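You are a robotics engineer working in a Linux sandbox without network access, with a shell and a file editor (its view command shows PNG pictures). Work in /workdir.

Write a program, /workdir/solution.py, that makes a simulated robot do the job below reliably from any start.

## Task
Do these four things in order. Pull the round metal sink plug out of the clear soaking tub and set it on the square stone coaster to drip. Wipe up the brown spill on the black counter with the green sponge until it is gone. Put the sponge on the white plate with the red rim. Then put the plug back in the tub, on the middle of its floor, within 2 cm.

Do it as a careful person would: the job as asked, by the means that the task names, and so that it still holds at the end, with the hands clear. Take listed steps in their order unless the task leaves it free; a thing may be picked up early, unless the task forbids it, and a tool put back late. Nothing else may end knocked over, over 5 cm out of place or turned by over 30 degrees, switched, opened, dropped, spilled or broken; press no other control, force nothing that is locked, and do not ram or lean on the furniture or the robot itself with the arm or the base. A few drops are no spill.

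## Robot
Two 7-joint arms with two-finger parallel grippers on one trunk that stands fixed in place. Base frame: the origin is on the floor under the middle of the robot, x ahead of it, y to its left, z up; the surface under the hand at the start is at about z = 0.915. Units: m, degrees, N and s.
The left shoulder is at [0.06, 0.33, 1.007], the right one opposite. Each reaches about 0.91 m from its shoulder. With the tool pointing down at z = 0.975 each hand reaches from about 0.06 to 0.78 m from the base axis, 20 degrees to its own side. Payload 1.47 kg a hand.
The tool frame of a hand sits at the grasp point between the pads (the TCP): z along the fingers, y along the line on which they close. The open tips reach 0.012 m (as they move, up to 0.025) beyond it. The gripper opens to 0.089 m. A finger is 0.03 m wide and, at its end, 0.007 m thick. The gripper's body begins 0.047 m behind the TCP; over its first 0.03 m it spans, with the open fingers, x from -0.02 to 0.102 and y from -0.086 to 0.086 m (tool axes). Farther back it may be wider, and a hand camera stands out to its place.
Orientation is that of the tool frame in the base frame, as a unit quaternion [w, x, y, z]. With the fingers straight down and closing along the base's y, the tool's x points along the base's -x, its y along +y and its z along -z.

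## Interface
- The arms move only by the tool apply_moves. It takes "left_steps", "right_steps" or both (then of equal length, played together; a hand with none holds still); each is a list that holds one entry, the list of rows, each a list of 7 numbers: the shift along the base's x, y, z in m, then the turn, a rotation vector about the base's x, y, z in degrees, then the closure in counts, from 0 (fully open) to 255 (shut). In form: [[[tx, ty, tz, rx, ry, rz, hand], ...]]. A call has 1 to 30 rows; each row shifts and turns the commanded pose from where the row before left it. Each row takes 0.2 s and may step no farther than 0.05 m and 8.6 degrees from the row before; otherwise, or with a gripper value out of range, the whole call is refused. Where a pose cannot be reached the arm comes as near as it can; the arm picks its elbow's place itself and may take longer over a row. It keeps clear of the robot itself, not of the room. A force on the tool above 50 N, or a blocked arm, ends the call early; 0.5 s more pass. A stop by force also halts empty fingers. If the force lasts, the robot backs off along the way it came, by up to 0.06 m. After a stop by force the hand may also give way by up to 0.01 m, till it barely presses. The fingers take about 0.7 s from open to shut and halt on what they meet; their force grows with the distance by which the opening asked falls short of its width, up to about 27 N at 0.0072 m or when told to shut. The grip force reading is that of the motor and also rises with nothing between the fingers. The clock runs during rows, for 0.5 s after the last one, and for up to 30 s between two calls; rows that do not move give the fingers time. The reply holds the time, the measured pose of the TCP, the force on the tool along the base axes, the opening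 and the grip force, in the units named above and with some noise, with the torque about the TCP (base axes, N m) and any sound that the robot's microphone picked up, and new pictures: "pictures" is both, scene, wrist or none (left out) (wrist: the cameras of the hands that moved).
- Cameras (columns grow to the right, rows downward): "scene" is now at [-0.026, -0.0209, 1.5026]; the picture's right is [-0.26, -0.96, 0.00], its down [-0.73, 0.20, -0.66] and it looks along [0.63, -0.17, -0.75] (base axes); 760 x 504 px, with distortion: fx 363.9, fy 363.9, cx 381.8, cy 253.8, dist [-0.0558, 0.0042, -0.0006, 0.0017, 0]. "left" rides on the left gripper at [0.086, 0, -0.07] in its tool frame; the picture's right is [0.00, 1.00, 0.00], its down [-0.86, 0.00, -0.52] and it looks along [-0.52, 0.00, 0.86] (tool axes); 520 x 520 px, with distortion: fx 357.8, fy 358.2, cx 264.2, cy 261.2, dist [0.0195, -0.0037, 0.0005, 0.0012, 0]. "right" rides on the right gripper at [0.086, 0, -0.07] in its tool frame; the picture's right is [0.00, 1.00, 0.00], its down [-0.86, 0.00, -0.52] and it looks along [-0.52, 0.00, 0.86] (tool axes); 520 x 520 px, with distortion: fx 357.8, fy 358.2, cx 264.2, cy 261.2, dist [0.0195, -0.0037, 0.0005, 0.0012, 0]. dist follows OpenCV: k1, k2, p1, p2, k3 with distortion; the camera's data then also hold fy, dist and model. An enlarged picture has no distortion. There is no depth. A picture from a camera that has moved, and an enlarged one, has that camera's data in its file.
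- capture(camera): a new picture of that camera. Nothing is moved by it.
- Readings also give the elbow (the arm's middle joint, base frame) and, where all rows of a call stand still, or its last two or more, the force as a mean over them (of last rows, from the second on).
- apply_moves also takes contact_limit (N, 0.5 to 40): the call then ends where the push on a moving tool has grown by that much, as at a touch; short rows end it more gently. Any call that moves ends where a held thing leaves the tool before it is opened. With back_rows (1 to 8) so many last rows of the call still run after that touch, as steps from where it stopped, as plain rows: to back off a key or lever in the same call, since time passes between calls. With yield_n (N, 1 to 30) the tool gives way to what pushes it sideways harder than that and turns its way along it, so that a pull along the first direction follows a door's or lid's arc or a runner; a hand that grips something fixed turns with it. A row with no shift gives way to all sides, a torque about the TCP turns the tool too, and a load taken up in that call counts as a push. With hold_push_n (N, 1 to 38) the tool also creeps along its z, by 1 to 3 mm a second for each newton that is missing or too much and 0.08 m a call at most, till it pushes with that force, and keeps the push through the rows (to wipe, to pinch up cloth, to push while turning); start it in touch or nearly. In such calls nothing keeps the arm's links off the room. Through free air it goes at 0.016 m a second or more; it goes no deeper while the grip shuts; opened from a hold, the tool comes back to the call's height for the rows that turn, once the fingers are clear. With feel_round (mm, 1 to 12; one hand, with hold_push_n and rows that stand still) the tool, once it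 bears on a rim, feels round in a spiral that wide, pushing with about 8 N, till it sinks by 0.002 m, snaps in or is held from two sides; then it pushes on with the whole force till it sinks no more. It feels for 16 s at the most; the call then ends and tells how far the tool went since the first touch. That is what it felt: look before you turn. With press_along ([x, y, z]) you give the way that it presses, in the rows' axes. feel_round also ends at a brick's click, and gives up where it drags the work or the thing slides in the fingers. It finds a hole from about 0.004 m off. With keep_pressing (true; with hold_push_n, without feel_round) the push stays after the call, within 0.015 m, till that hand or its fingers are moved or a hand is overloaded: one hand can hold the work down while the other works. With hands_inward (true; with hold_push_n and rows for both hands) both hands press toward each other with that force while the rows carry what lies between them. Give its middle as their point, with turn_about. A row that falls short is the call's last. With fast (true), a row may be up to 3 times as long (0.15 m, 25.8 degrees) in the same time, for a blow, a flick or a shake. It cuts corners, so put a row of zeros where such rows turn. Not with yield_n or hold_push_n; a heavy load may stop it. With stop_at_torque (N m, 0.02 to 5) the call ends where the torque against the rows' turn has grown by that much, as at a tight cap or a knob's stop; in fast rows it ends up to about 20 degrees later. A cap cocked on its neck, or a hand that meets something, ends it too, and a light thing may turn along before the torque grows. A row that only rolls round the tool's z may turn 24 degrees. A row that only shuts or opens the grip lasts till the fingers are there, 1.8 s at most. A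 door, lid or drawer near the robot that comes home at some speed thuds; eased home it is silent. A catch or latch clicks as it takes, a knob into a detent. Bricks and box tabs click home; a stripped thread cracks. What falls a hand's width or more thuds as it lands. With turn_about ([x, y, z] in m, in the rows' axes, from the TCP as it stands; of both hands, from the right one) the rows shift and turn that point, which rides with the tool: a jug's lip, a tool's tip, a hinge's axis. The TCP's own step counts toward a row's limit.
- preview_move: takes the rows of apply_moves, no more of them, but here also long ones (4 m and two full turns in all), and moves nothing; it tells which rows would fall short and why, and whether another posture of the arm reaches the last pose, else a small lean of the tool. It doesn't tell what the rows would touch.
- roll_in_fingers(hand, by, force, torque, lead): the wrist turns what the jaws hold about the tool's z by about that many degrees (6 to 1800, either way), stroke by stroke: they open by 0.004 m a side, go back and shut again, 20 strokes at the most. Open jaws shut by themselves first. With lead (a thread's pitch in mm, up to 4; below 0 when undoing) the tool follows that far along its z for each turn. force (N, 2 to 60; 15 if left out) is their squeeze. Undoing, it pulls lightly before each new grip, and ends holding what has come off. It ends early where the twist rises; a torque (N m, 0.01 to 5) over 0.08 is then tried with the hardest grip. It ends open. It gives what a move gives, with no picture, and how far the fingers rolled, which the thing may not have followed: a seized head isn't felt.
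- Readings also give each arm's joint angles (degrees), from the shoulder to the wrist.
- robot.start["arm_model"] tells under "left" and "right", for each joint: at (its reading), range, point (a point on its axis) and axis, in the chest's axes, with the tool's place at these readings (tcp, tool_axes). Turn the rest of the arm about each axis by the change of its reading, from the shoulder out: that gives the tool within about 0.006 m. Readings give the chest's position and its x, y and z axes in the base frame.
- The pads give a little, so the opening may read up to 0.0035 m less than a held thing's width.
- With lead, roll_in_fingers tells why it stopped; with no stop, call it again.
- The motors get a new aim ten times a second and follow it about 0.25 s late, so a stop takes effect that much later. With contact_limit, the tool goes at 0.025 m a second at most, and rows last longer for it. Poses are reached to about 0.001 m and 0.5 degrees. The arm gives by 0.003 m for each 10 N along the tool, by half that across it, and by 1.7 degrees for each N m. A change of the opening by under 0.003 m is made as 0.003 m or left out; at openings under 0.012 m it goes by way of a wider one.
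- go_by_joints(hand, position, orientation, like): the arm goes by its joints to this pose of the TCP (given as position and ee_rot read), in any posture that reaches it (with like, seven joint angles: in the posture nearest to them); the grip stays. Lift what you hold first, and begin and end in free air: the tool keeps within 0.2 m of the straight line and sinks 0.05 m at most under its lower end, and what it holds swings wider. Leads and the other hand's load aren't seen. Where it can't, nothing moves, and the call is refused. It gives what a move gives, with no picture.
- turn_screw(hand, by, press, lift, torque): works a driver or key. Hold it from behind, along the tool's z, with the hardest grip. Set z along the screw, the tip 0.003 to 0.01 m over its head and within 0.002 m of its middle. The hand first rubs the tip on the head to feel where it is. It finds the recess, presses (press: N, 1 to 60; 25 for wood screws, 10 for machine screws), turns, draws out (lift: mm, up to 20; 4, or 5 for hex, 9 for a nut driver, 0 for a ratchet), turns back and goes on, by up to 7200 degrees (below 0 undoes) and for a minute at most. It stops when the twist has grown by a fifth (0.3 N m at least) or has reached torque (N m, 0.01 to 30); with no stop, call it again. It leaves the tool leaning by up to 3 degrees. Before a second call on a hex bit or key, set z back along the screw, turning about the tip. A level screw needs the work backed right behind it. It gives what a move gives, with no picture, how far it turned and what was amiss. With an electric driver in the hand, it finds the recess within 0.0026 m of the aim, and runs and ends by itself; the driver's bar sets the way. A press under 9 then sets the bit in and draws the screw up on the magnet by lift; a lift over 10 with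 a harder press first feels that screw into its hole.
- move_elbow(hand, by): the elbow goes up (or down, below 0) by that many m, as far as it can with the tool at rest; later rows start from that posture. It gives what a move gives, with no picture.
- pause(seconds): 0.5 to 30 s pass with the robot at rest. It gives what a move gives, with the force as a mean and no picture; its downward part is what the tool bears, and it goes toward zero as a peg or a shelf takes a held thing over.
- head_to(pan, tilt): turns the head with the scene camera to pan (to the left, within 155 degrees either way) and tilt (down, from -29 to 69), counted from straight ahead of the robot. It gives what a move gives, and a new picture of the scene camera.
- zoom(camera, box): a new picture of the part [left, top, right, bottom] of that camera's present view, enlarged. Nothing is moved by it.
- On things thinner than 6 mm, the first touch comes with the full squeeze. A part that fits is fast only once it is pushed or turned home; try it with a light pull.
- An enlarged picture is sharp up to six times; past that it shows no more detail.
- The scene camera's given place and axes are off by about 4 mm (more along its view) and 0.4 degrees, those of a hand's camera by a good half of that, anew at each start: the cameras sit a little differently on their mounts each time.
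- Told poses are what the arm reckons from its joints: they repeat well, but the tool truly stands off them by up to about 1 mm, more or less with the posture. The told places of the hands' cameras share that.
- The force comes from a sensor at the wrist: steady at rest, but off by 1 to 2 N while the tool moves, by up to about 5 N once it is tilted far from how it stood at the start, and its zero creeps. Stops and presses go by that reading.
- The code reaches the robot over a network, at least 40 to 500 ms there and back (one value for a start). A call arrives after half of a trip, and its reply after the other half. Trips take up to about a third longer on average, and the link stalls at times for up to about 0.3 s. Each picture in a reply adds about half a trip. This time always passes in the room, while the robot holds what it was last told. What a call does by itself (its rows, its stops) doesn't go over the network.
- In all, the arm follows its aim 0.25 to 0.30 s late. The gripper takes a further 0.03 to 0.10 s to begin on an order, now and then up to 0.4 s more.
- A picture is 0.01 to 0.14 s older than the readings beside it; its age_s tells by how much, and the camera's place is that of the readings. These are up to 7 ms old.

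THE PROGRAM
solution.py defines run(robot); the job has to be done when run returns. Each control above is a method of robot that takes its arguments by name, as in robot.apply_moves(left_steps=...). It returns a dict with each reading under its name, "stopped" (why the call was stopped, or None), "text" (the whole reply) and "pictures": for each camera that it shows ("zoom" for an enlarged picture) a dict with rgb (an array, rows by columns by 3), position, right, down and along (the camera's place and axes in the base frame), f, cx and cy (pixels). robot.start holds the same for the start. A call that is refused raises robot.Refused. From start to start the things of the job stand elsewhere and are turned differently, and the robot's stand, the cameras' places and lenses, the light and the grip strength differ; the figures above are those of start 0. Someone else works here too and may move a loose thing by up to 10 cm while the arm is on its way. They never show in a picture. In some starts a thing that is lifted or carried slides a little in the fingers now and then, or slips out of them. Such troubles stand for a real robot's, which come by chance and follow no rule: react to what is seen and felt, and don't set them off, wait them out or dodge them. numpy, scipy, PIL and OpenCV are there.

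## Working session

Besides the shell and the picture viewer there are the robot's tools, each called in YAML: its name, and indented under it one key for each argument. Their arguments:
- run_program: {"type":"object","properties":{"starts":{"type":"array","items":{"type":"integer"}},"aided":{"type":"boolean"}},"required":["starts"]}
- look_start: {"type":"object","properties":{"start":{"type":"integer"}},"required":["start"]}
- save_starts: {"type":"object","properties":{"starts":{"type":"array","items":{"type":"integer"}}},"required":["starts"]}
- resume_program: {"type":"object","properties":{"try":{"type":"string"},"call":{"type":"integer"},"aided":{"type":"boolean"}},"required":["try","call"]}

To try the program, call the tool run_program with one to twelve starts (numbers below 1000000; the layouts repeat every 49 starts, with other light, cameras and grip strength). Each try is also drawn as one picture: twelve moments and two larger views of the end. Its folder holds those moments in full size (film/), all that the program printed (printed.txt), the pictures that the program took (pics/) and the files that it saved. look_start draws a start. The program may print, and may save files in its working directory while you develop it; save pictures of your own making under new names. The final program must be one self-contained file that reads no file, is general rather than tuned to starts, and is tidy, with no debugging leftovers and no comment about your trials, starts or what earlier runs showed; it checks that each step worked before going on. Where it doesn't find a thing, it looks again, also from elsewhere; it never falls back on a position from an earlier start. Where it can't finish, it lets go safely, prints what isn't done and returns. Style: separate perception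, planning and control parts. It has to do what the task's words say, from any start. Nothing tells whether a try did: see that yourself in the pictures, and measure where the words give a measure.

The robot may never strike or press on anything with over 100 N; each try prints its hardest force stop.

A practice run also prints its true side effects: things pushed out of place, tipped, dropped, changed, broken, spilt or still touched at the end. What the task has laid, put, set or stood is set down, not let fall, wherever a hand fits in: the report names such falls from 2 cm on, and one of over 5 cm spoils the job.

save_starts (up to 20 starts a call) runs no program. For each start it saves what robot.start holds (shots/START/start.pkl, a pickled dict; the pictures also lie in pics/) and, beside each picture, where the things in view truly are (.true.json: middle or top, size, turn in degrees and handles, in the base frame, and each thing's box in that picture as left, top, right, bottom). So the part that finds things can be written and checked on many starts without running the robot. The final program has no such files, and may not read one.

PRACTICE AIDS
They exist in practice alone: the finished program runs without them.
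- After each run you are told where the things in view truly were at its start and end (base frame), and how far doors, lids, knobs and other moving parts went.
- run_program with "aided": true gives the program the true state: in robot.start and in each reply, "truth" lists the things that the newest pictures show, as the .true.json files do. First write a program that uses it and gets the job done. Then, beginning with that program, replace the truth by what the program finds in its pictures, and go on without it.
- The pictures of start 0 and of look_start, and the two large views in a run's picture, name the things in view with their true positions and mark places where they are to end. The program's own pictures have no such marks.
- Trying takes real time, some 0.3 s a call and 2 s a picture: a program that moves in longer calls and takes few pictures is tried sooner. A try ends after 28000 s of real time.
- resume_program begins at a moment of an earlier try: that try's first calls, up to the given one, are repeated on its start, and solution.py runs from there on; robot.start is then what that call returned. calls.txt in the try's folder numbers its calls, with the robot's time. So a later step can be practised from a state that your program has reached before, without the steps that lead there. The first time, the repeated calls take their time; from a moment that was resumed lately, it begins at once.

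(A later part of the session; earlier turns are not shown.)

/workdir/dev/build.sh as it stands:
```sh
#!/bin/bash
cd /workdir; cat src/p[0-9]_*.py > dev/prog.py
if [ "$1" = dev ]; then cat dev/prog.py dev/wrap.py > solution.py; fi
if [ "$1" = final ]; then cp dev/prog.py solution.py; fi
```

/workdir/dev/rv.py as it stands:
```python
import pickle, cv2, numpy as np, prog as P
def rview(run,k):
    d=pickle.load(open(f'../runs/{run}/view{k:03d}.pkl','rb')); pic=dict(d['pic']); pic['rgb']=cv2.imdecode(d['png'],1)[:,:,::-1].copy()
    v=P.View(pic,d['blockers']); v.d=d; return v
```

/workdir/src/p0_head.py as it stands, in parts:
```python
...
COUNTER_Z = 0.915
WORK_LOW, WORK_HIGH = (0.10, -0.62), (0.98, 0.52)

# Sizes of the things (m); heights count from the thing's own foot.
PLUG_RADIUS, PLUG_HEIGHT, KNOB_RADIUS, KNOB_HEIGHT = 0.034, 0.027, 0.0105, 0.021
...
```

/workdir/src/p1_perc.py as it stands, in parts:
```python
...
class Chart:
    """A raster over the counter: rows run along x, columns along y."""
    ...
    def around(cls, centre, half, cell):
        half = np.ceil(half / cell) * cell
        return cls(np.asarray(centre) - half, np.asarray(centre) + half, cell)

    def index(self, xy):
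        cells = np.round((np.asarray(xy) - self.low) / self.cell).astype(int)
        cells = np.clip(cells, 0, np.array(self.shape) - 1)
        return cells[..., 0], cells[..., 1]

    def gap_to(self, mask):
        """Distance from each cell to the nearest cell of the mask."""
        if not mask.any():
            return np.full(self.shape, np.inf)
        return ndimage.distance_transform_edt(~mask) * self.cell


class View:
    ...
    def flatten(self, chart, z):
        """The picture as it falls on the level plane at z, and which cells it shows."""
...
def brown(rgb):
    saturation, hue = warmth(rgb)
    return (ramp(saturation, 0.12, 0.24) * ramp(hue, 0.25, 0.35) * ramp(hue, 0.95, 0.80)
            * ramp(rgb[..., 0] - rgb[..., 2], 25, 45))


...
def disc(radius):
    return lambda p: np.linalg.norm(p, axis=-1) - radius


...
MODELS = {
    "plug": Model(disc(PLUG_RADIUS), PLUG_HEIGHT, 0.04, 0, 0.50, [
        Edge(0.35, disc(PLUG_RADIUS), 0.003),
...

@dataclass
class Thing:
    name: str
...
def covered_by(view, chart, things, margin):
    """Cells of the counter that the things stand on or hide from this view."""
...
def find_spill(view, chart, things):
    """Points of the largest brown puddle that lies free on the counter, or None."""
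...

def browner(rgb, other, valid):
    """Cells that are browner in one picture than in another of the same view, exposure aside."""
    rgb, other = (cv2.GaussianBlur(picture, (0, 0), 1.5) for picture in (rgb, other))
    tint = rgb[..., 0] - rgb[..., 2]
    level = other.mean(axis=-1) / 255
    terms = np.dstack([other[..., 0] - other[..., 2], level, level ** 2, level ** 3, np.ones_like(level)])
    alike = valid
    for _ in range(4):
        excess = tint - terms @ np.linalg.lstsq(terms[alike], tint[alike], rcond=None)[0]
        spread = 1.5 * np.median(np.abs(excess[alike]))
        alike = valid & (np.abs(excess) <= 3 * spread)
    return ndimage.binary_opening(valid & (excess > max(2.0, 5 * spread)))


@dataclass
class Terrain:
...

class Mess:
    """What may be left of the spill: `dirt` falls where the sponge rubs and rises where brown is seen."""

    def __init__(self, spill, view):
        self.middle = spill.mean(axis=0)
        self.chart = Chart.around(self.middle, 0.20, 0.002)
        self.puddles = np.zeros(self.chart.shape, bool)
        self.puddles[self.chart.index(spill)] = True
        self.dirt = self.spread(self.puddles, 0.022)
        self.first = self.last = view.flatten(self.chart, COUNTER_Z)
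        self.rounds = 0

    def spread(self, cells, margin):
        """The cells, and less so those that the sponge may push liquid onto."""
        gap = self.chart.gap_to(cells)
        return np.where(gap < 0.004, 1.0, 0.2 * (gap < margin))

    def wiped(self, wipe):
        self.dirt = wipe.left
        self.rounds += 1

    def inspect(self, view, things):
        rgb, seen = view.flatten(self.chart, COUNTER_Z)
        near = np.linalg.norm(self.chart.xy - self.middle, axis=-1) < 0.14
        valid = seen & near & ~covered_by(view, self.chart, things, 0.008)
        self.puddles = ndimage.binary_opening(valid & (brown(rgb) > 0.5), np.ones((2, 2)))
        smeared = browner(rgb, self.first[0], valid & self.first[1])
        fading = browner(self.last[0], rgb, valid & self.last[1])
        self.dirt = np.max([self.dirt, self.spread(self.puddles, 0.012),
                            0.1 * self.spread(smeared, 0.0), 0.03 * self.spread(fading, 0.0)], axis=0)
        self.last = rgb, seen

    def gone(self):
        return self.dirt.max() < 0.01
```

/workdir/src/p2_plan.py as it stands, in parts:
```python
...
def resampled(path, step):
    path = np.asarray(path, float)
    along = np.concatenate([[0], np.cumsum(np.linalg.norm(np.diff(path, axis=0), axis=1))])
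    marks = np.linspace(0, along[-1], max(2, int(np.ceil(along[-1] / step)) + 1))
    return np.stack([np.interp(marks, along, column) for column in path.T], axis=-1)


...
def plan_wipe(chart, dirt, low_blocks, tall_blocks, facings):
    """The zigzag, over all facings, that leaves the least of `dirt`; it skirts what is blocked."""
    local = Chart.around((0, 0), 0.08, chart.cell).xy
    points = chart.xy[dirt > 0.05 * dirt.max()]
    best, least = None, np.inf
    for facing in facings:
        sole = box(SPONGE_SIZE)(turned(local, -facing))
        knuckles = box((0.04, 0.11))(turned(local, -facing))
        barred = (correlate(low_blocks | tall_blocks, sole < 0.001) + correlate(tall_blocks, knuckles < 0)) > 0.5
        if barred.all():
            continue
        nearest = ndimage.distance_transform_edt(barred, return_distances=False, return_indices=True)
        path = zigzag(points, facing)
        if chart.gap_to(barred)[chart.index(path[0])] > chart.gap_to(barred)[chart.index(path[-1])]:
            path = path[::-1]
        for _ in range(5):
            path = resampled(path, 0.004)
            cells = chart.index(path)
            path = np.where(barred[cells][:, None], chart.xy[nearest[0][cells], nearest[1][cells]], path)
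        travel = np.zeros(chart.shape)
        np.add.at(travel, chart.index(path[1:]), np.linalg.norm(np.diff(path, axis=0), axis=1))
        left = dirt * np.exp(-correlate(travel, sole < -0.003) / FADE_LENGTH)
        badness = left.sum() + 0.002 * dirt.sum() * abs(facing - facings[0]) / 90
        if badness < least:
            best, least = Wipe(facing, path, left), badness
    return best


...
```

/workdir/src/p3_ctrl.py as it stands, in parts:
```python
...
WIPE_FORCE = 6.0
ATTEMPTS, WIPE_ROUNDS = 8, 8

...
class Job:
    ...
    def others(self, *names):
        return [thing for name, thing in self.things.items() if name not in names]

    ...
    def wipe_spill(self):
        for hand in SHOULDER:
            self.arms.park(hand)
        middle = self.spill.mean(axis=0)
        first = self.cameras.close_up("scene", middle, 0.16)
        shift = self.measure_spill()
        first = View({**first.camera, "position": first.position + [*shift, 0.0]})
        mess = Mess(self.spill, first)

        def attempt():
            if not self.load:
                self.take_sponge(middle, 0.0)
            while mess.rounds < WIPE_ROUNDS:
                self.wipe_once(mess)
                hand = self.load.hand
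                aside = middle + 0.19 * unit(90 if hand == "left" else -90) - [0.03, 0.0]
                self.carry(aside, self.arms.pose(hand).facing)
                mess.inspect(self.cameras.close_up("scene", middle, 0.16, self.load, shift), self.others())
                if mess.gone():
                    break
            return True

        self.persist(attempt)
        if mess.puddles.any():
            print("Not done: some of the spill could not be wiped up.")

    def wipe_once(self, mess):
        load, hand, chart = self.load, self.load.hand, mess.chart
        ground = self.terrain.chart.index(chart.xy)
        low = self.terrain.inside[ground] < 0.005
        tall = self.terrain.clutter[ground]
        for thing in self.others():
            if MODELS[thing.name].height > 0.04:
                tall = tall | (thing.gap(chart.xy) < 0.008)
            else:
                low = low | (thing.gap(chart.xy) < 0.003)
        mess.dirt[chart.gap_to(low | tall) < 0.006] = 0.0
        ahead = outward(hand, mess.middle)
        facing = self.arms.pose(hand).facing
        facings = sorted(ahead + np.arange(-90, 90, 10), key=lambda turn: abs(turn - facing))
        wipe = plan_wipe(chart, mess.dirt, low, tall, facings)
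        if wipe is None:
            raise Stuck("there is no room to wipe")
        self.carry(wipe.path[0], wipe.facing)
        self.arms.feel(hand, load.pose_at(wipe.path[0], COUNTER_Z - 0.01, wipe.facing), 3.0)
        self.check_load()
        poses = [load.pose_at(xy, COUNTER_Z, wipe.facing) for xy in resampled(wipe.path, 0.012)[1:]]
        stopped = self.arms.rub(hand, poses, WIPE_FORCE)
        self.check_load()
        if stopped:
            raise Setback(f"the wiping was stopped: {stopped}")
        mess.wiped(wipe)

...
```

View /workdir/dev/m1.png

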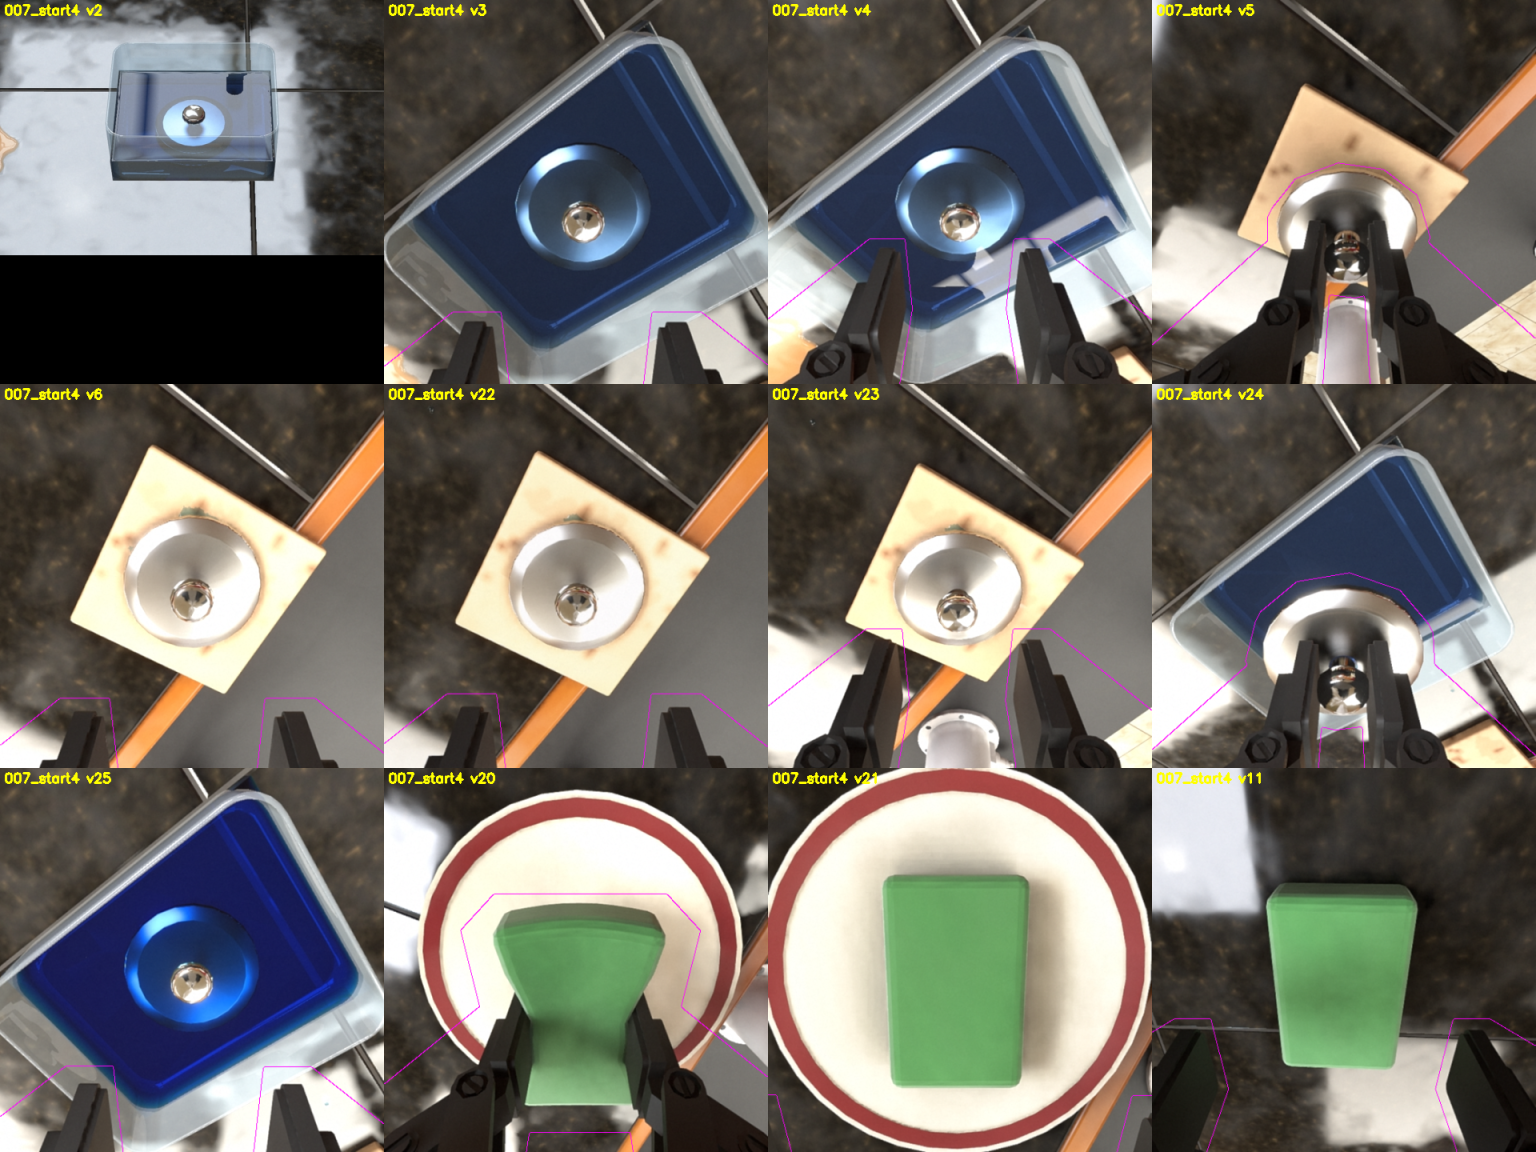

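```bash
cd /workdir; python3 - <<'E'
s=open('src/p1_perc.py').read()
a=s.index('def browner('); b=s.index('@dataclass\nclass Terrain')
s=s[:a]+'''def browner(rgb, other, valid):
    """By what share of a puddle's tint one picture is browner than another, exposure and shadows aside."""
    rgb, other = (cv2.GaussianBlur(picture, (0, 0), 1.5) for picture in (rgb, other))
    terms = np.dstack([other, other[..., 1] ** 2 / 255, np.ones(valid.shape)])
    alike = valid
    for _ in range(4):
        change = rgb - terms @ np.linalg.lstsq(terms[alike], rgb[alike], rcond=None)[0]
        size = np.linalg.norm(change, axis=-1)
        alike = valid & (size <= 2.5 * np.median(size[valid]))
    excess = change[..., 0] - change[..., 2] - 0.7 * np.abs(change[..., 1])
    plain = ndimage.binary_opening(valid & (excess > max(2.0, 3 * np.median(size[valid]))))
    return plain * np.minimum(excess / 100, 1.0)


'''+s[b:]
a=s.index('class Mess:')
s=s[:a]+'''class Mess:
    """What may be left of the spill: `dirt` falls where the sponge rubs and rises where brown is seen."""

    def __init__(self, spill, view, things):
        self.middle = spill.mean(axis=0)
        self.chart = Chart.around(self.middle, 0.20, 0.002)
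        self.puddles = np.zeros(self.chart.shape, bool)
        self.puddles[self.chart.index(spill)] = True
        self.dirt = self.spread(self.puddles, 0.022)
        self.last = rgb, valid = self.read(view, things)
        self.clean = rgb, valid & (self.chart.gap_to(self.puddles | (brown(rgb) > 0.5)) > 0.008)
        self.rounds = 0

    def read(self, view, things):
        rgb, seen = view.flatten(self.chart, COUNTER_Z)
        near = np.linalg.norm(self.chart.xy - self.middle, axis=-1) < 0.14
        return rgb, seen & near & ~covered_by(view, self.chart, things, 0.008)

    def spread(self, cells, margin):
        """The cells, and less so those that the sponge may push liquid onto."""
        gap = self.chart.gap_to(cells)
        return np.where(gap < 0.004, 1.0, 0.2 * (gap < margin))

    def wiped(self, wipe):
        self.dirt = wipe.left
        self.rounds += 1

    def inspect(self, view, things):
        """Adds puddles, smears on what was clean, and a tenth of what the last round took up."""
        rgb, valid = self.read(view, things)
        self.puddles = ndimage.binary_opening(valid & (brown(rgb) > 0.5), np.ones((2, 2)))
        smeared = browner(rgb, self.clean[0], valid & self.clean[1])
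        taken = browner(self.last[0], rgb, valid & self.last[1])
        film = ndimage.maximum_filter(np.maximum(smeared, 0.1 * taken), 5)
        self.dirt = np.max([self.dirt, self.spread(self.puddles, 0.012), film], axis=0)
        self.last = rgb, valid

    def gone(self):
        return self.dirt.max() < TRACE
'''
s=s.replace('disc(PLUG_RADIUS), PLUG_HEIGHT, 0.04, 0, 0.50, [','disc(PLUG_RADIUS), PLUG_HEIGHT, 0.04, 0, 0.40, [')
open('src/p1_perc.py','w').write(s)
s=open('src/p0_head.py').read()
s=s.replace("WORK_LOW, WORK_HIGH = (0.10, -0.62), (0.98, 0.52)\n","WORK_LOW, WORK_HIGH = (0.10, -0.62), (0.98, 0.52)\nTRACE = 0.01    # less than this share of a puddle's brown does not show\n")
open('src/p0_head.py','w').write(s)
s=open('src/p2_plan.py').read()
s=s.replace("points = chart.xy[dirt > 0.05 * dirt.max()]","points = chart.xy[dirt >= min(TRACE / 2, dirt.max())]")
open('src/p2_plan.py','w').write(s)
s=open('src/p3_ctrl.py').read()
s=s.replace("mess = Mess(self.spill, first)","mess = Mess(self.spill, first, self.others())")
s=s.replace("resampled(wipe.path, 0.012)[1:]","resampled(wipe.path, 0.02)[1:]")
s=s.replace("ATTEMPTS, WIPE_ROUNDS = 8, 8","ATTEMPTS, WIPE_ROUNDS = 8, 4")
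open('src/p3_ctrl.py','w').write(s)
E
dev/build.sh dev; cd dev; cat > t_mess.py <<'E'
from rv import *
run='007_start4'
th=[P.Thing('tub',np.array([0.49,0.02]),90,0.915,1),P.Thing('coaster',np.array([0.263,0.035]),5,0.915,1)]
sp=P.find_spill(rview(run,8),P.Chart.around((0.47,0.23),0.15,0.002),th)
m=P.Mess(sp,rview(run,9),th)
for k in range(12,20):
    m.dirt*=0; m.inspect(rview(run,k),th); print(k,m.dirt.max().round(4),(m.dirt>0.01).sum(),(m.dirt>0.0).sum())
E
python3 t_mess.py
```

```text
12 0.0884 2277 2453
13 0.0081 0 1117
14 -0.0 0 0
15 -0.0 0 0
16 -0.0 0 0
17 -0.0 0 0
18 -0.0 0 0
19 0.0021 0 58
```

run_program:
  starts: [22,23,9,24,27,8]
  aided: true

```text
start 22: the program ran to its end; ended at 226 s after 101 calls; force stops 0; side effects: none; picture: runs/008_start22/film.png
truly, at the start (base frame, m): plug middle [0.584, 0.02, 0.932], turned -90.0 degrees; travertine coaster middle [0.432, 0.103, 0.919], turned -29.0 degrees; green sponge middle [0.83, 0.23, 0.93]; side plate middle [0.426, -0.233, 0.925], turned 23.0 degrees; soak tub top [0.584, 0.02, 0.919], turned -90.0 degrees; soaking tub middle [0.584, 0.02, 0.945], turned -90.0 degrees; nut dish middle [0.624, -0.21, 0.938], turned -90.0 degrees
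truly, at the end (base frame, m): plug middle [0.582, 0.016, 0.932], turned -90.0 degrees; travertine coaster middle [0.432, 0.103, 0.919], turned -29.0 degrees; green sponge middle [0.429, -0.235, 0.936]; side plate middle [0.426, -0.233, 0.925], turned 23.0 degrees; soak tub top [0.584, 0.02, 0.919], turned -90.0 degrees
0.77 err [-2, 3] 
   FIND v21 sponge near [0.428, -0.236] foot 0.921 -> [0.427, -0.235] yaw 123 score 0.94 err [-2, 0] 
Done: putting the sponge on the plate.
  #83 t187 l n11  p[0.4341, 0.1009, 1.0669] F[0.1, -0.1, -0.5] w0.0445 ff0.1 q4 110 q7 -2 el[0.06, 0.32, 1.3] 
   FIND v22 coaster near [0.433, 0.103] foot 0.915 -> [0.433, 0.103] yaw 62 score 0.87 err [1, 0] 
   FIND v22 plug near [0.435, 0.101] foot 0.924 -> [0.435, 0.101] yaw 0 score 0.62 err [-1, -1] 
  #85 t188 l n2  p[0.4351, 0.1007, 1.0077] F[0.0, 0.3, -0.4] w0.0445 ff0.0 q4 118 q7 -1 el[0.07, 0.31, 1.3] 
   FIND v23 plug near [0.435, 0.101] foot 0.924 -> [0.434, 0.101] yaw 0 score 0.63 err [-2, -1] 
  #87 t190 l n1  p[0.4334, 0.1013, 1.0075] F[-0.1, 0.4, 0.0] w0.0445 ff0.0 q4 118 q7 -2 el[0.07, 0.31, 1.3] 
  #88 t194 l n17 {'contact_limit': 4.0} p[0.4338, 0.1013, 0.9583] F[-0.1, 0.3, -0.1] w0.0445 ff0.1 q4 124 q7 -2 el[0.08, 0.31, 1.3] 
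  #89 t195 l n2  p[0.4337, 0.1012, 0.9585] F[-0.4, -0.6, 0.0] w0.0209 ff28.3 q4 124 q7 -1 el[0.08, 0.31, 1.3] 
  #90 t196 l n2  p[0.4337, 0.1013, 0.9743] F[-0.1, 0.4, -0.8] w0.0209 ff27.7 q4 122 q7 -1 el[0.07, 0.31, 1.3] 
  #91 t200 l n12  p[0.5818, 0.0203, 1.0253] F[-0.4, 0.0, -0.6] w0.0209 ff28.0 q4 71 q7 4 el[0.23, 0.25, 1.24] 
   FIND v24 tub near [0.582, 0.021] foot 0.915 -> [0.581, 0.017] yaw 90 score 0.80 err [-3, -3] 
  #93 t202 l n1  p[0.5809, 0.0169, 1.0252] F[-0.1, 0.6, -1.0] w0.0209 ff28.1 q4 71 q7 4 el[0.23, 0.25, 1.24] 
  #94 t208 l n28 {'contact_limit': 3.0} p[0.5813, 0.0167, 0.9535] F[-0.1, 0.2, 0.0] w0.0209 ff28.0 q4 82 q7 5 el[0.23, 0.26, 1.24] touch
  #95 t209 l n2  p[0.5813, 0.0167, 0.9535] F[-0.1, 0.3, -0.1] w0.0445 ff0.1 q4 82 q7 5 el[0.23, 0.26, 1.24] 
  #96 t211 l n6  p[0.5809, 0.0157, 1.0631] F[-0.1, 0.3, -0.4] w0.0445 ff0.1 q4 61 q7 4 el[0.23, 0.25, 1.24] 
   FIND v25 tub near [0.581, 0.017] foot 0.915 -> [0.582, 0.018] yaw 90 score 0.89 err [-2, -2] 
   FIND v25 plug near [0.581, 0.017] foot 0.919 -> [0.58, 0.016] yaw 0 score 0.74 err [-2, 0] 
Done: putting the plug back in the tub.
  #98 t217 l n20  p[0.2001, 0.5808, 1.2301] F[0.1, 0.5, -0.3] w0.0445 ff0.0 q4 97 q7 -38 el[-0.07, 0.34, 1.27] 
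  #99 t222 l n15  p[0.5351, 0.2367, 1.0943] F[-0.5, 0.0, -0.2] w0.0887 ff0.0 q4 122 q7 -2 el[0.02, 0.33, 1.3] 
[ WARN:0@1548.713] global loadsave.cpp:1063 imwrite_ Unsupported depth image for selected encoder is fallbacked to CV_8U.
  #101 t226 l n14  p[0.2008, 0.5794, 1.2293] F[-0.3, 0.2, -0.3] w0.0887 ff0.0 q4 97 q7 -38 el[-0.07, 0.34, 1.27]

start 23: the program ran to its end; ended at 201 s after 90 calls; force stops 0; side effects: none; picture: runs/008_start23/film.png
truly, at the start (base frame, m): plug middle [0.714, 0.02, 0.932], turned -90.0 degrees; travertine coaster middle [0.371, 0.036, 0.919], turned 134.0 degrees; green sponge middle [0.73, 0.23, 0.93]; side plate middle [0.399, -0.279, 0.925], turned 94.0 degrees; soak tub top [0.714, 0.02, 0.919], turned -90.0 degrees
truly, at the end (base frame, m): plug middle [0.715, 0.02, 0.932], turned -97.0 degrees; travertine coaster middle [0.371, 0.036, 0.919], turned 134.0 degrees; green sponge middle [0.402, -0.28, 0.936]; side plate middle [0.399, -0.279, 0.925], turned 94.0 degrees; soak tub top [0.714, 0.02, 0.919], turned -90.0 degrees
truly, parts that move: citrus press lever turns from 0 (shut) to 92 (open) degrees: 0 at the start, 0 to 0 on the way, 0 at the end; pecan cracker lever turns from 0 (shut) to 92 (open) degrees: 0 at the start, 0 to 0 on the way, 0 at the end
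aw 0 score 0.88 err [1, 1] 
   FIND v19 sponge near [0.4, -0.28] foot 0.921 -> [0.402, -0.281] yaw 120 score 0.95 err [0, -1] 
Done: putting the sponge on the plate.
  #72 t163 l n11  p[0.3601, 0.0499, 1.0693] F[0.6, -0.4, -0.4] w0.0445 ff0.1 q4 124 q7 -2 el[0.01, 0.36, 1.3] 
   FIND v20 coaster near [0.373, 0.037] foot 0.915 -> [0.373, 0.037] yaw 44 score 0.89 err [2, 1] 
   FIND v20 plug near [0.376, 0.036] foot 0.924 -> [0.376, 0.036] yaw 0 score 0.55 err [0, 1] 
  #74 t165 l n2  p[0.3678, 0.0437, 1.0099] F[0.4, -0.2, -0.3] w0.0445 ff0.1 q4 131 q7 -3 el[0.02, 0.35, 1.3] 
   FIND v21 plug near [0.376, 0.036] foot 0.924 -> [0.376, 0.035] yaw 0 score 0.64 err [0, 0] 
  #76 t166 l n1  p[0.3677, 0.0429, 1.0083] F[0.6, -0.4, -0.3] w0.0445 ff0.1 q4 132 q7 -2 el[0.02, 0.35, 1.3] 
  #77 t170 l n17 {'contact_limit': 4.0} p[0.3747, 0.0357, 0.9593] F[0.1, -0.3, -0.1] w0.0445 ff0.0 q4 135 q7 -2 el[0.04, 0.33, 1.3] 
  #78 t171 l n2  p[0.375, 0.0358, 0.9599] F[1.4, -0.3, 1.1] w0.0201 ff27.9 q4 135 q7 -2 el[0.04, 0.33, 1.3] 
  #79 t172 l n2  p[0.3741, 0.0362, 0.9751] F[0.3, -0.5, -0.8] w0.0201 ff27.9 q4 134 q7 -3 el[0.04, 0.34, 1.3] 
  #80 t177 l n20  p[0.7128, 0.0214, 1.0288] F[0.5, -0.4, -1.0] w0.0201 ff28.0 q4 46 q7 0 el[0.28, 0.23, 1.18] 
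   FIND v22 tub near [0.716, 0.02] foot 0.915 -> [0.714, 0.018] yaw 90 score 0.90 err [0, -2] 
  #82 t179 l n1  p[0.7104, 0.0193, 1.0299] F[0.2, -0.4, -1.0] w0.0201 ff28.3 q4 47 q7 1 el[0.28, 0.23, 1.18] 
  #83 t184 l n30 {'contact_limit': 3.0} p[0.7133, 0.0193, 0.9712] F[0.4, -0.4, 0.2] w0.0201 ff27.1 q4 51 q7 1 el[0.29, 0.23, 1.17] touch
  #84 t186 l n2  p[0.7123, 0.0193, 0.9711] F[0.4, -0.5, -0.2] w0.0439 ff0.0 q4 50 q7 1 el[0.29, 0.22, 1.17] 
  #85 t187 l n6  p[0.6941, 0.0292, 1.0783] F[0.3, -0.1, -1.1] w0.0439 ff0.2 q4 46 q7 1 el[0.27, 0.23, 1.2] 
   FIND v23 tub near [0.714, 0.018] foot 0.915 -> [0.713, 0.021] yaw 90 score 0.93 err [-1, 1] 
   FIND v23 plug near [0.715, 0.019] foot 0.919 -> [0.716, 0.02] yaw 0 score 0.81 err [1, 0] 
Done: putting the plug back in the tub.
  #87 t193 l n21  p[0.1992, 0.5806, 1.2321] F[0.2, -0.1, -0.5] w0.0439 ff0.1 q4 96 q7 -35 el[-0.08, 0.36, 1.27] 
  #88 t198 l n13  p[0.4348, 0.2401, 1.0939] F[0.7, -0.3, -0.6] w0.0887 ff0.0 q4 137 q7 -2 el[-0.07, 0.35, 1.27] 
[ WARN:0@1318.836] global loadsave.cpp:1063 imwrite_ Unsupported depth image for selected encoder is fallbacked to CV_8U.
  #90 t201 l n12  p[0.2002, 0.5806, 1.2299] F[0.5, -0.1, -0.2] w0.0887 ff0.0 q4 97 q7 -34 el[-0.08, 0.36, 1.27]

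start 9: the program ran to its end; ended at 221 s after 79 calls; force stops 0; side effects: none; picture: runs/008_start9/film.png
truly, at the start (base frame, m): plug middle [0.448, -0.03, 0.932], turned -90.0 degrees; travertine coaster middle [0.264, -0.187, 0.919], turned 30.0 degrees; green sponge middle [0.68, 0.18, 0.93]; side plate middle [0.294, -0.391, 0.925], turned -12.0 degrees; soak tub top [0.448, -0.03, 0.919], turned -90.0 degrees; soaking tub middle [0.448, -0.03, 0.945], turned -90.0 degrees; nut dish middle [0.488, -0.26, 0.938], turned -90.0 degrees
truly, at the end (base frame, m): plug middle [0.447, -0.032, 0.932], turned -87.0 degrees; travertine coaster middle [0.264, -0.187, 0.919], turned 30.0 degrees; green sponge middle [0.294, -0.39, 0.936]; side plate middle [0.294, -0.391, 0.925], turned -12.0 degrees; soak tub top [0.448, -0.03, 0.919], turned -90.0 degrees
truly, parts that move: citrus press lever turns from 0 (shut) to 92 (open) degrees: 0 at the start, 0 to 0 on the way, 0 at the end
 [-1, 0] 
   FIND v17 sponge near [0.295, -0.394] foot 0.921 -> [0.295, -0.392] yaw 108 score 0.89 err [1, -2] 
Done: putting the sponge on the plate.
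  #61 t175 l n7  p[0.2658, -0.1926, 1.068] F[0.1, -0.7, -0.2] w0.0436 ff0.0 q4 78 q7 9 el[0.16, 0.22, 1.26] 
   FIND v18 coaster near [0.265, -0.188] foot 0.915 -> [0.266, -0.188] yaw 30 score 0.84 err [2, -1] 
   FIND v18 plug near [0.266, -0.193] foot 0.924 -> [0.266, -0.192] yaw 0 score 0.57 err [1, 0] 
  #63 t178 l n2  p[0.2659, -0.1919, 1.0083] F[0.0, 0.0, 0.2] w0.0436 ff0.2 q4 89 q7 9 el[0.16, 0.22, 1.27] 
   FIND v19 plug near [0.266, -0.192] foot 0.924 -> [0.266, -0.191] yaw 0 score 0.62 err [1, 1] 
  #65 t180 l n1  p[0.2661, -0.1919, 1.0069] F[0.0, 0.1, 0.0] w0.0436 ff0.1 q4 89 q7 9 el[0.16, 0.22, 1.27] 
  #66 t184 l n17 {'contact_limit': 4.0} p[0.266, -0.1917, 0.9574] F[-0.1, -0.1, -0.3] w0.0436 ff0.1 q4 95 q7 10 el[0.16, 0.22, 1.26] 
  #67 t186 l n2  p[0.266, -0.1917, 0.9577] F[0.1, -0.2, -0.3] w0.0204 ff28.0 q4 95 q7 10 el[0.16, 0.22, 1.26] 
  #68 t188 l n2  p[0.2658, -0.1914, 0.9736] F[-0.2, 0.1, -0.9] w0.0204 ff28.1 q4 93 q7 10 el[0.16, 0.22, 1.27] 
  #69 t192 l n17  p[0.4481, -0.0317, 1.0246] F[0.0, -0.2, -0.7] w0.0204 ff28.0 q4 95 q7 4 el[0.15, 0.28, 1.29] 
   FIND v20 tub near [0.448, -0.031] foot 0.915 -> [0.447, -0.031] yaw 90 score 0.83 err [-1, -1] 
  #71 t195 l n1  p[0.4468, -0.0314, 1.025] F[0.1, -0.3, -0.6] w0.0204 ff27.5 q4 95 q7 4 el[0.15, 0.28, 1.28] 
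  #72 t201 l n29 {'contact_limit': 3.0} p[0.447, -0.0318, 0.9526] F[0.5, -0.6, 0.3] w0.0204 ff28.1 q4 104 q7 6 el[0.17, 0.28, 1.28] touch
  #73 t203 l n2  p[0.447, -0.0318, 0.9526] F[0.3, -0.3, -0.2] w0.0440 ff0.0 q4 104 q7 6 el[0.17, 0.28, 1.28] 
  #74 t205 l n6  p[0.4477, -0.0312, 1.0619] F[-0.3, 0.1, -0.9] w0.0440 ff0.1 q4 88 q7 4 el[0.16, 0.28, 1.28] 
   FIND v21 tub near [0.447, -0.031] foot 0.915 -> [0.448, -0.032] yaw 90 score 0.84 err [0, -2] 
   FIND v21 plug near [0.446, -0.032] foot 0.919 -> [0.446, -0.031] yaw 0 score 0.77 err [-1, 1] 
Done: putting the plug back in the tub.
  #76 t212 l n19  p[0.2002, 0.581, 1.2309] F[0.1, -0.1, -0.5] w0.0440 ff0.1 q4 97 q7 -38 el[-0.07, 0.34, 1.27] 
  #77 t216 l n14  p[0.3863, 0.1927, 1.0953] F[0.0, 0.0, -0.1] w0.0888 ff0.0 q4 140 q7 -10 el[-0.11, 0.34, 1.25] 
[ WARN:0@1463.243] global loadsave.cpp:1063 imwrite_ Unsupported depth image for selected encoder is fallbacked to CV_8U.
  #79 t221 l n12  p[0.2, 0.581, 1.2303] F[-0.2, -0.2, 0.1] w0.0888 ff0.1 q4 97 q7 -37 el[-0.07, 0.34, 1.27]

start 24: the program ran to its end; ended at 206 s after 86 calls; force stops 0; side effects: none; picture: runs/008_start24/film.png
truly, at the start (base frame, m): plug middle [0.5, -0.016, 0.932], turned -90.0 degrees; travertine coaster middle [0.361, 0.099, 0.919], turned -72.0 degrees; green sponge middle [0.68, 0.23, 0.93]; side plate middle [0.288, -0.265, 0.925], turned 17.0 degrees; soak tub top [0.5, -0.016, 0.919], turned -90.0 degrees; soaking tub middle [0.5, -0.016, 0.945], turned -90.0 degrees; nut dish middle [0.54, -0.246, 0.938], turned -90.0 degrees; pecan in its shell middle [0.545, -0.385, 0.931], turned -90.0 degrees; pecan in its shell middle [0.545, -0.417, 0.931], turned -83.0 degrees; pecan in its shell middle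 [0.545, -0.449, 0.931], turned -96.0 degrees
truly, at the end (base frame, m): plug middle [0.498, -0.019, 0.932], turned -92.0 degrees; travertine coaster middle [0.361, 0.096, 0.919], turned -73.0 degrees; green sponge middle [0.289, -0.267, 0.936]; side plate middle [0.288, -0.265, 0.925], turned 17.0 degrees; soak tub top [0.5, -0.016, 0.919], turned -90.0 degrees
truly, parts that move: citrus press lever turns from 0 (shut) to 92 (open) degrees: 0 at the start, 0 to 0 on the way, 0 at the end
8 err [2, 3] 
   FIND v17 sponge near [0.288, -0.266] foot 0.921 -> [0.288, -0.264] yaw 111 score 0.89 err [-1, 3] 
Done: putting the sponge on the plate.
  #68 t171 l n12  p[0.3618, 0.0964, 1.067] F[-0.5, 0.4, -0.3] w0.0436 ff0.0 q4 120 q7 -10 el[-0.01, 0.31, 1.29] 
   FIND v18 coaster near [0.361, 0.1] foot 0.915 -> [0.361, 0.097] yaw 16 score 0.97 err [0, 1] 
   FIND v18 plug near [0.362, 0.097] foot 0.924 -> [0.361, 0.095] yaw 0 score 0.66 err [-2, 1] 
  #70 t172 l n2  p[0.3615, 0.0954, 1.0079] F[-0.2, 0.6, 0.0] w0.0436 ff0.1 q4 128 q7 -10 el[-0.0, 0.31, 1.3] 
   FIND v19 plug near [0.361, 0.095] foot 0.924 -> [0.362, 0.096] yaw 0 score 0.61 err [-1, 2] 
  #72 t173 l n1  p[0.3616, 0.0953, 1.0079] F[-0.2, 0.4, -0.2] w0.0436 ff0.0 q4 128 q7 -10 el[-0.01, 0.31, 1.3] 
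  #73 t177 l n17 {'contact_limit': 4.0} p[0.3623, 0.0953, 0.9562] F[-0.1, 0.2, -0.2] w0.0436 ff0.1 q4 135 q7 -9 el[0.01, 0.31, 1.3] 
  #74 t179 l n2  p[0.3621, 0.0952, 0.9565] F[-0.3, 0.4, -0.2] w0.0208 ff27.9 q4 135 q7 -9 el[0.0, 0.31, 1.3] 
  #75 t180 l n2  p[0.3615, 0.0957, 0.973] F[0.1, 0.5, -0.6] w0.0208 ff28.0 q4 133 q7 -9 el[-0.0, 0.31, 1.3] 
  #76 t183 l n14  p[0.4979, -0.017, 1.0225] F[0.1, 0.5, -0.6] w0.0208 ff28.3 q4 87 q7 8 el[0.19, 0.28, 1.27] 
   FIND v20 tub near [0.497, -0.016] foot 0.915 -> [0.497, -0.018] yaw 90 score 0.80 err [-3, -2] 
  #78 t185 l n1  p[0.4966, -0.0181, 1.0247] F[-0.2, 0.5, -0.5] w0.0208 ff27.8 q4 87 q7 8 el[0.19, 0.28, 1.27] 
  #79 t191 l n29 {'contact_limit': 3.0} p[0.4966, -0.018, 0.9515] F[0.1, 0.5, 0.1] w0.0208 ff27.6 q4 97 q7 10 el[0.2, 0.28, 1.26] touch
  #80 t192 l n2  p[0.4966, -0.018, 0.9515] F[-0.1, 0.6, 0.0] w0.0445 ff0.1 q4 97 q7 10 el[0.2, 0.28, 1.26] 
  #81 t194 l n6  p[0.4957, -0.0177, 1.0611] F[-0.3, 0.4, -0.4] w0.0445 ff0.0 q4 81 q7 8 el[0.19, 0.28, 1.27] 
   FIND v21 tub near [0.497, -0.018] foot 0.915 -> [0.498, -0.015] yaw 90 score 0.89 err [-2, 1] 
   FIND v21 plug near [0.496, -0.018] foot 0.919 -> [0.496, -0.017] yaw 0 score 0.76 err [-2, 2] 
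Done: putting the plug back in the tub.
  #83 t199 l n19  p[0.2002, 0.5804, 1.2304] F[0.1, 0.3, -0.5] w0.0445 ff0.0 q4 98 q7 -44 el[-0.05, 0.31, 1.28] 
  #84 t203 l n13  p[0.3823, 0.2375, 1.0957] F[-0.2, 0.7, 0.0] w0.0888 ff0.1 q4 142 q7 -16 el[-0.13, 0.28, 1.23] 
[ WARN:0@1616.491] global loadsave.cpp:1063 imwrite_ Unsupported depth image for selected encoder is fallbacked to CV_8U.
  #86 t206 l n11  p[0.1999, 0.581, 1.2296] F[-0.3, 0.4, -0.2] w0.0888 ff0.0 q4 97 q7 -44 el[-0.05, 0.31, 1.28]

start 27: the program ran to its end; ended at 233 s after 81 calls; force stops 0; side effects: none; picture: runs/008_start27/film.png
truly, at the start (base frame, m): plug middle [0.5, 0.054, 0.932], turned -90.0 degrees; travertine coaster middle [0.226, 0.198, 0.919], turned 84.0 degrees; green sponge middle [0.68, 0.23, 0.93]; side plate middle [0.316, -0.215, 0.925], turned 16.0 degrees; soak tub top [0.5, 0.054, 0.919], turned -90.0 degrees; soaking tub middle [0.5, 0.054, 0.945], turned -90.0 degrees; nut dish middle [0.54, -0.176, 0.938], turned -90.0 degrees
truly, at the end (base frame, m): plug middle [0.496, 0.056, 0.932], turned -91.0 degrees; travertine coaster middle [0.226, 0.198, 0.919], turned 84.0 degrees; green sponge middle [0.319, -0.215, 0.936]; side plate middle [0.316, -0.215, 0.925], turned 16.0 degrees; soak tub top [0.5, 0.054, 0.919], turned -90.0 degrees
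truly, parts that move: citrus press lever turns from 0 (shut) to 92 (open) degrees: 0 at the start, 0 to 0 on the way, 0 at the end
re 0.95 err [1, 1] 
Done: putting the sponge on the plate.
  #62 t184 l n23  p[0.1999, 0.5793, 1.2298] F[-0.4, -0.3, 0.4] w0.0888 ff0.0 q4 95 q7 -15 el[-0.1, 0.46, 1.23] 
  #63 t190 r n23  p[0.2221, 0.2053, 1.0676] F[0.3, 0.2, 0.0] w0.0440 ff0.1 q4 78 q7 10 el[0.15, -0.21, 1.26] 
   FIND v17 coaster near [0.224, 0.202] foot 0.915 -> [0.224, 0.2] yaw 84 score 0.96 err [-2, 2] 
   FIND v17 plug near [0.222, 0.205] foot 0.924 -> [0.222, 0.205] yaw 0 score 0.56 err [-3, 2] 
  #65 t192 r n2  p[0.222, 0.2043, 1.008] F[0.3, 0.3, 0.2] w0.0440 ff0.0 q4 89 q7 11 el[0.15, -0.22, 1.27] 
   FIND v18 plug near [0.222, 0.205] foot 0.924 -> [0.222, 0.205] yaw 0 score 0.54 err [-3, 2] 
  #67 t194 r n1  p[0.2223, 0.2057, 1.0069] F[0.3, 0.2, 0.3] w0.0440 ff0.1 q4 89 q7 11 el[0.16, -0.22, 1.26] 
  #68 t198 r n17 {'contact_limit': 4.0} p[0.2219, 0.2055, 0.9575] F[0.2, -0.1, 0.3] w0.0440 ff0.1 q4 95 q7 12 el[0.16, -0.21, 1.26] 
  #69 t200 r n2  p[0.222, 0.2055, 0.9578] F[0.6, -0.1, 0.5] w0.0207 ff28.0 q4 95 q7 12 el[0.16, -0.21, 1.26] 
  #70 t201 r n2  p[0.2215, 0.2058, 0.9737] F[0.5, 0.4, -0.1] w0.0207 ff27.4 q4 93 q7 11 el[0.16, -0.21, 1.26] 
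  #71 t206 r n20  p[0.5004, 0.0582, 1.0252] F[0.1, 0.3, -0.2] w0.0207 ff27.7 q4 78 q7 8 el[0.21, -0.25, 1.25] 
   FIND v19 tub near [0.5, 0.058] foot 0.915 -> [0.497, 0.057] yaw 90 score 0.80 err [-3, 3] 
  #73 t208 r n1  p[0.4968, 0.0565, 1.024] F[0.0, 0.2, -0.3] w0.0207 ff27.7 q4 79 q7 8 el[0.21, -0.26, 1.26] 
  #74 t214 r n28 {'contact_limit': 3.0} p[0.4966, 0.0565, 0.9529] F[0.4, 0.4, 0.6] w0.0207 ff27.9 q4 89 q7 8 el[0.21, -0.26, 1.25] touch
  #75 t216 r n2  p[0.4966, 0.0565, 0.9529] F[0.3, 0.1, 0.3] w0.0444 ff0.1 q4 89 q7 8 el[0.21, -0.26, 1.25] 
  #76 t218 r n6  p[0.4977, 0.0559, 1.0622] F[0.6, 0.3, 0.5] w0.0444 ff0.0 q4 71 q7 7 el[0.21, -0.25, 1.25] 
   FIND v20 tub near [0.497, 0.057] foot 0.915 -> [0.499, 0.058] yaw 90 score 0.87 err [-1, 4] 
   FIND v20 plug near [0.497, 0.056] foot 0.919 -> [0.492, 0.057] yaw 0 score 0.80 err [-4, 1] 
Done: putting the plug back in the tub.
  #78 t225 r n21  p[0.1996, -0.6002, 1.2305] F[0.5, 0.4, 0.0] w0.0444 ff0.1 q4 95 q7 -44 el[-0.05, -0.33, 1.28] 
  #79 t229 l n13  p[0.3834, 0.2404, 1.0951] F[-0.7, -0.3, 0.5] w0.0888 ff0.1 q4 142 q7 16 el[-0.08, 0.46, 1.23] 
[ WARN:0@1498.186] global loadsave.cpp:1063 imwrite_ Unsupported depth image for selected encoder is fallbacked to CV_8U.
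  #81 t233 l n11  p[0.1991, 0.5794, 1.2296] F[-0.4, -0.4, 0.0] w0.0888 ff0.0 q4 94 q7 -14 el[-0.1, 0.46, 1.22]

start 8: the program ran to its end; ended at 203 s after 80 calls; force stops 0; side effects: none; picture: runs/008_start8/film.png
truly, at the start (base frame, m): plug middle [0.648, 0.07, 0.932], turned -90.0 degrees; travertine coaster middle [0.272, 0.144, 0.919], turned 155.0 degrees; green sponge middle [0.68, 0.28, 0.93]; side plate middle [0.333, -0.11, 0.925], turned -146.0 degrees; soak tub top [0.648, 0.07, 0.919], turned -90.0 degrees; pecan in its shell middle [0.545, -0.463, 0.931], turned -82.0 degrees; pecan in its shell middle [0.545, -0.495, 0.931], turned -94.0 degrees; pecan in its shell middle [0.545, -0.431, 0.931], turned -92.0 degrees; pecan in its shell middle [0.545, -0.527, 0.931], turned -94.0 degrees; pecan in its shell middle [0.545, -0.399, 0.931], turned -96.0 degrees; pecan in its shell middle [0.545, -0.559, 0.931], turned -82.0 degrees; pecan in its shell middle [0.545, -0.367, 0.931], turned -83.0 degrees; pecan in its shell middle [0.545, -0.335, 0.931], turned -90.0 degrees; wooden fruit tray middle [0.6, -0.45, 0.932], turned -90.0 degrees; orange half middle [0.635, -0.443, 0.939], turned -90.0 degrees; orange half middle [0.635, -0.531, 0.939], turned -90.0 degrees
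truly, at the end (base frame, m): plug middle [0.646, 0.071, 0.932], turned -94.0 degrees; travertine coaster middle [0.272, 0.144, 0.919], turned 155.0 degrees; green sponge middle [0.334, -0.109, 0.936]; side plate middle [0.333, -0.11, 0.925], turned -146.0 degrees; soak tub top [0.648, 0.07, 0.919], turned -90.0 degrees
truly, parts that move: citrus press lever turns from 0 (shut) to 92 (open) degrees: 0 at the start, 0 to 0 on the way, 0 at the end; pecan cracker lever turns from 0 (shut) to 92 (open) degrees: 0 at the start, 0 to 0 on the way, 0 at the end
1] 
   FIND v16 sponge near [0.333, -0.11] foot 0.921 -> [0.334, -0.108] yaw 123 score 0.95 err [0, 1] 
Done: putting the sponge on the plate.
  #62 t162 l n9  p[0.2746, 0.1446, 1.0675] F[-0.6, -0.5, -0.1] w0.0440 ff0.1 q4 134 q7 -9 el[-0.08, 0.38, 1.27] 
   FIND v17 coaster near [0.274, 0.145] foot 0.915 -> [0.274, 0.145] yaw 64 score 0.90 err [2, 1] 
   FIND v17 plug near [0.275, 0.144] foot 0.924 -> [0.275, 0.144] yaw 0 score 0.61 err [-1, 1] 
  #64 t164 l n2  p[0.2752, 0.1434, 1.0083] F[0.0, -0.4, -0.2] w0.0440 ff0.1 q4 143 q7 -9 el[-0.08, 0.38, 1.26] 
   FIND v18 plug near [0.275, 0.144] foot 0.924 -> [0.276, 0.143] yaw 0 score 0.63 err [0, 0] 
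  #66 t166 l n1  p[0.2751, 0.1434, 1.0071] F[-0.2, -0.5, -0.1] w0.0440 ff0.0 q4 144 q7 -9 el[-0.08, 0.38, 1.26] 
  #67 t170 l n17 {'contact_limit': 4.0} p[0.2754, 0.1439, 0.9577] F[-0.3, -0.3, -0.1] w0.0440 ff0.1 q4 151 q7 -9 el[-0.08, 0.38, 1.27] 
  #68 t172 l n2  p[0.2755, 0.1439, 0.9579] F[-0.2, -0.1, -0.2] w0.0200 ff27.7 q4 151 q7 -9 el[-0.08, 0.38, 1.27] 
  #69 t173 l n2  p[0.2756, 0.1435, 0.9738] F[-0.2, -0.4, -0.5] w0.0200 ff27.4 q4 148 q7 -9 el[-0.08, 0.38, 1.27] 
  #70 t178 l n22  p[0.6454, 0.0696, 1.0249] F[-0.3, -0.4, -0.6] w0.0200 ff27.7 q4 55 q7 3 el[0.27, 0.25, 1.21] 
   FIND v19 tub near [0.645, 0.07] foot 0.915 -> [0.645, 0.071] yaw 90 score 0.77 err [-3, 1] 
  #72 t180 l n1  p[0.6455, 0.0712, 1.0248] F[-0.1, -0.1, -0.8] w0.0200 ff28.1 q4 54 q7 3 el[0.27, 0.25, 1.2] 
  #73 t186 l n28 {'contact_limit': 3.0} p[0.6451, 0.0712, 0.9533] F[0.0, -0.4, 0.3] w0.0200 ff28.3 q4 68 q7 4 el[0.26, 0.26, 1.21] touch
  #74 t188 l n2  p[0.6451, 0.0712, 0.9533] F[-0.2, -0.4, -0.1] w0.0436 ff0.1 q4 68 q7 4 el[0.26, 0.26, 1.21] 
  #75 t190 l n6  p[0.6459, 0.0698, 1.0623] F[0.3, -0.1, 0.1] w0.0436 ff0.0 q4 44 q7 3 el[0.27, 0.24, 1.2] 
   FIND v20 tub near [0.645, 0.071] foot 0.915 -> [0.646, 0.072] yaw 90 score 0.86 err [-2, 2] 
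   FIND v20 plug near [0.645, 0.071] foot 0.919 -> [0.643, 0.073] yaw 0 score 0.78 err [-3, 2] 
Done: putting the plug back in the tub.
  #77 t196 l n20  p[0.1999, 0.5791, 1.2307] F[-0.3, -0.4, -0.1] w0.0436 ff0.2 q4 98 q7 -39 el[-0.07, 0.33, 1.27] 
  #78 t200 l n12  p[0.3818, 0.2846, 1.0939] F[-0.3, -0.4, -0.3] w0.0884 ff0.0 q4 144 q7 -7 el[-0.13, 0.32, 1.23] 
[ WARN:0@1381.053] global loadsave.cpp:1063 imwrite_ Unsupported depth image for selected encoder is fallbacked to CV_8U.
  #80 t203 l n10  p[0.2008, 0.5796, 1.231] F[0.1, -0.3, -0.1] w0.0884 ff0.1 q4 97 q7 -38 el[-0.07, 0.34, 1.27]
```

```bash
cd /workdir/runs; for d in 008* 009* 01*; do echo $d $(ls -l --time-style=full-iso $d/view*.pkl | awk '{print substr($7,1,8)}' | sed -n '1p;$p'); done
```

```text
008_start22 02:46:53 03:12:21
008_start23 02:46:53 03:08:30
008_start24 02:46:53 03:13:28
008_start27 02:47:59 03:12:33
008_start8 02:46:49 03:09:29
008_start9 02:47:58 03:11:59
009*
01*ls: cannot access '009*/view*.pkl': No such file or directory
ls: cannot access '01*/view*.pkl': No such file or directory
```

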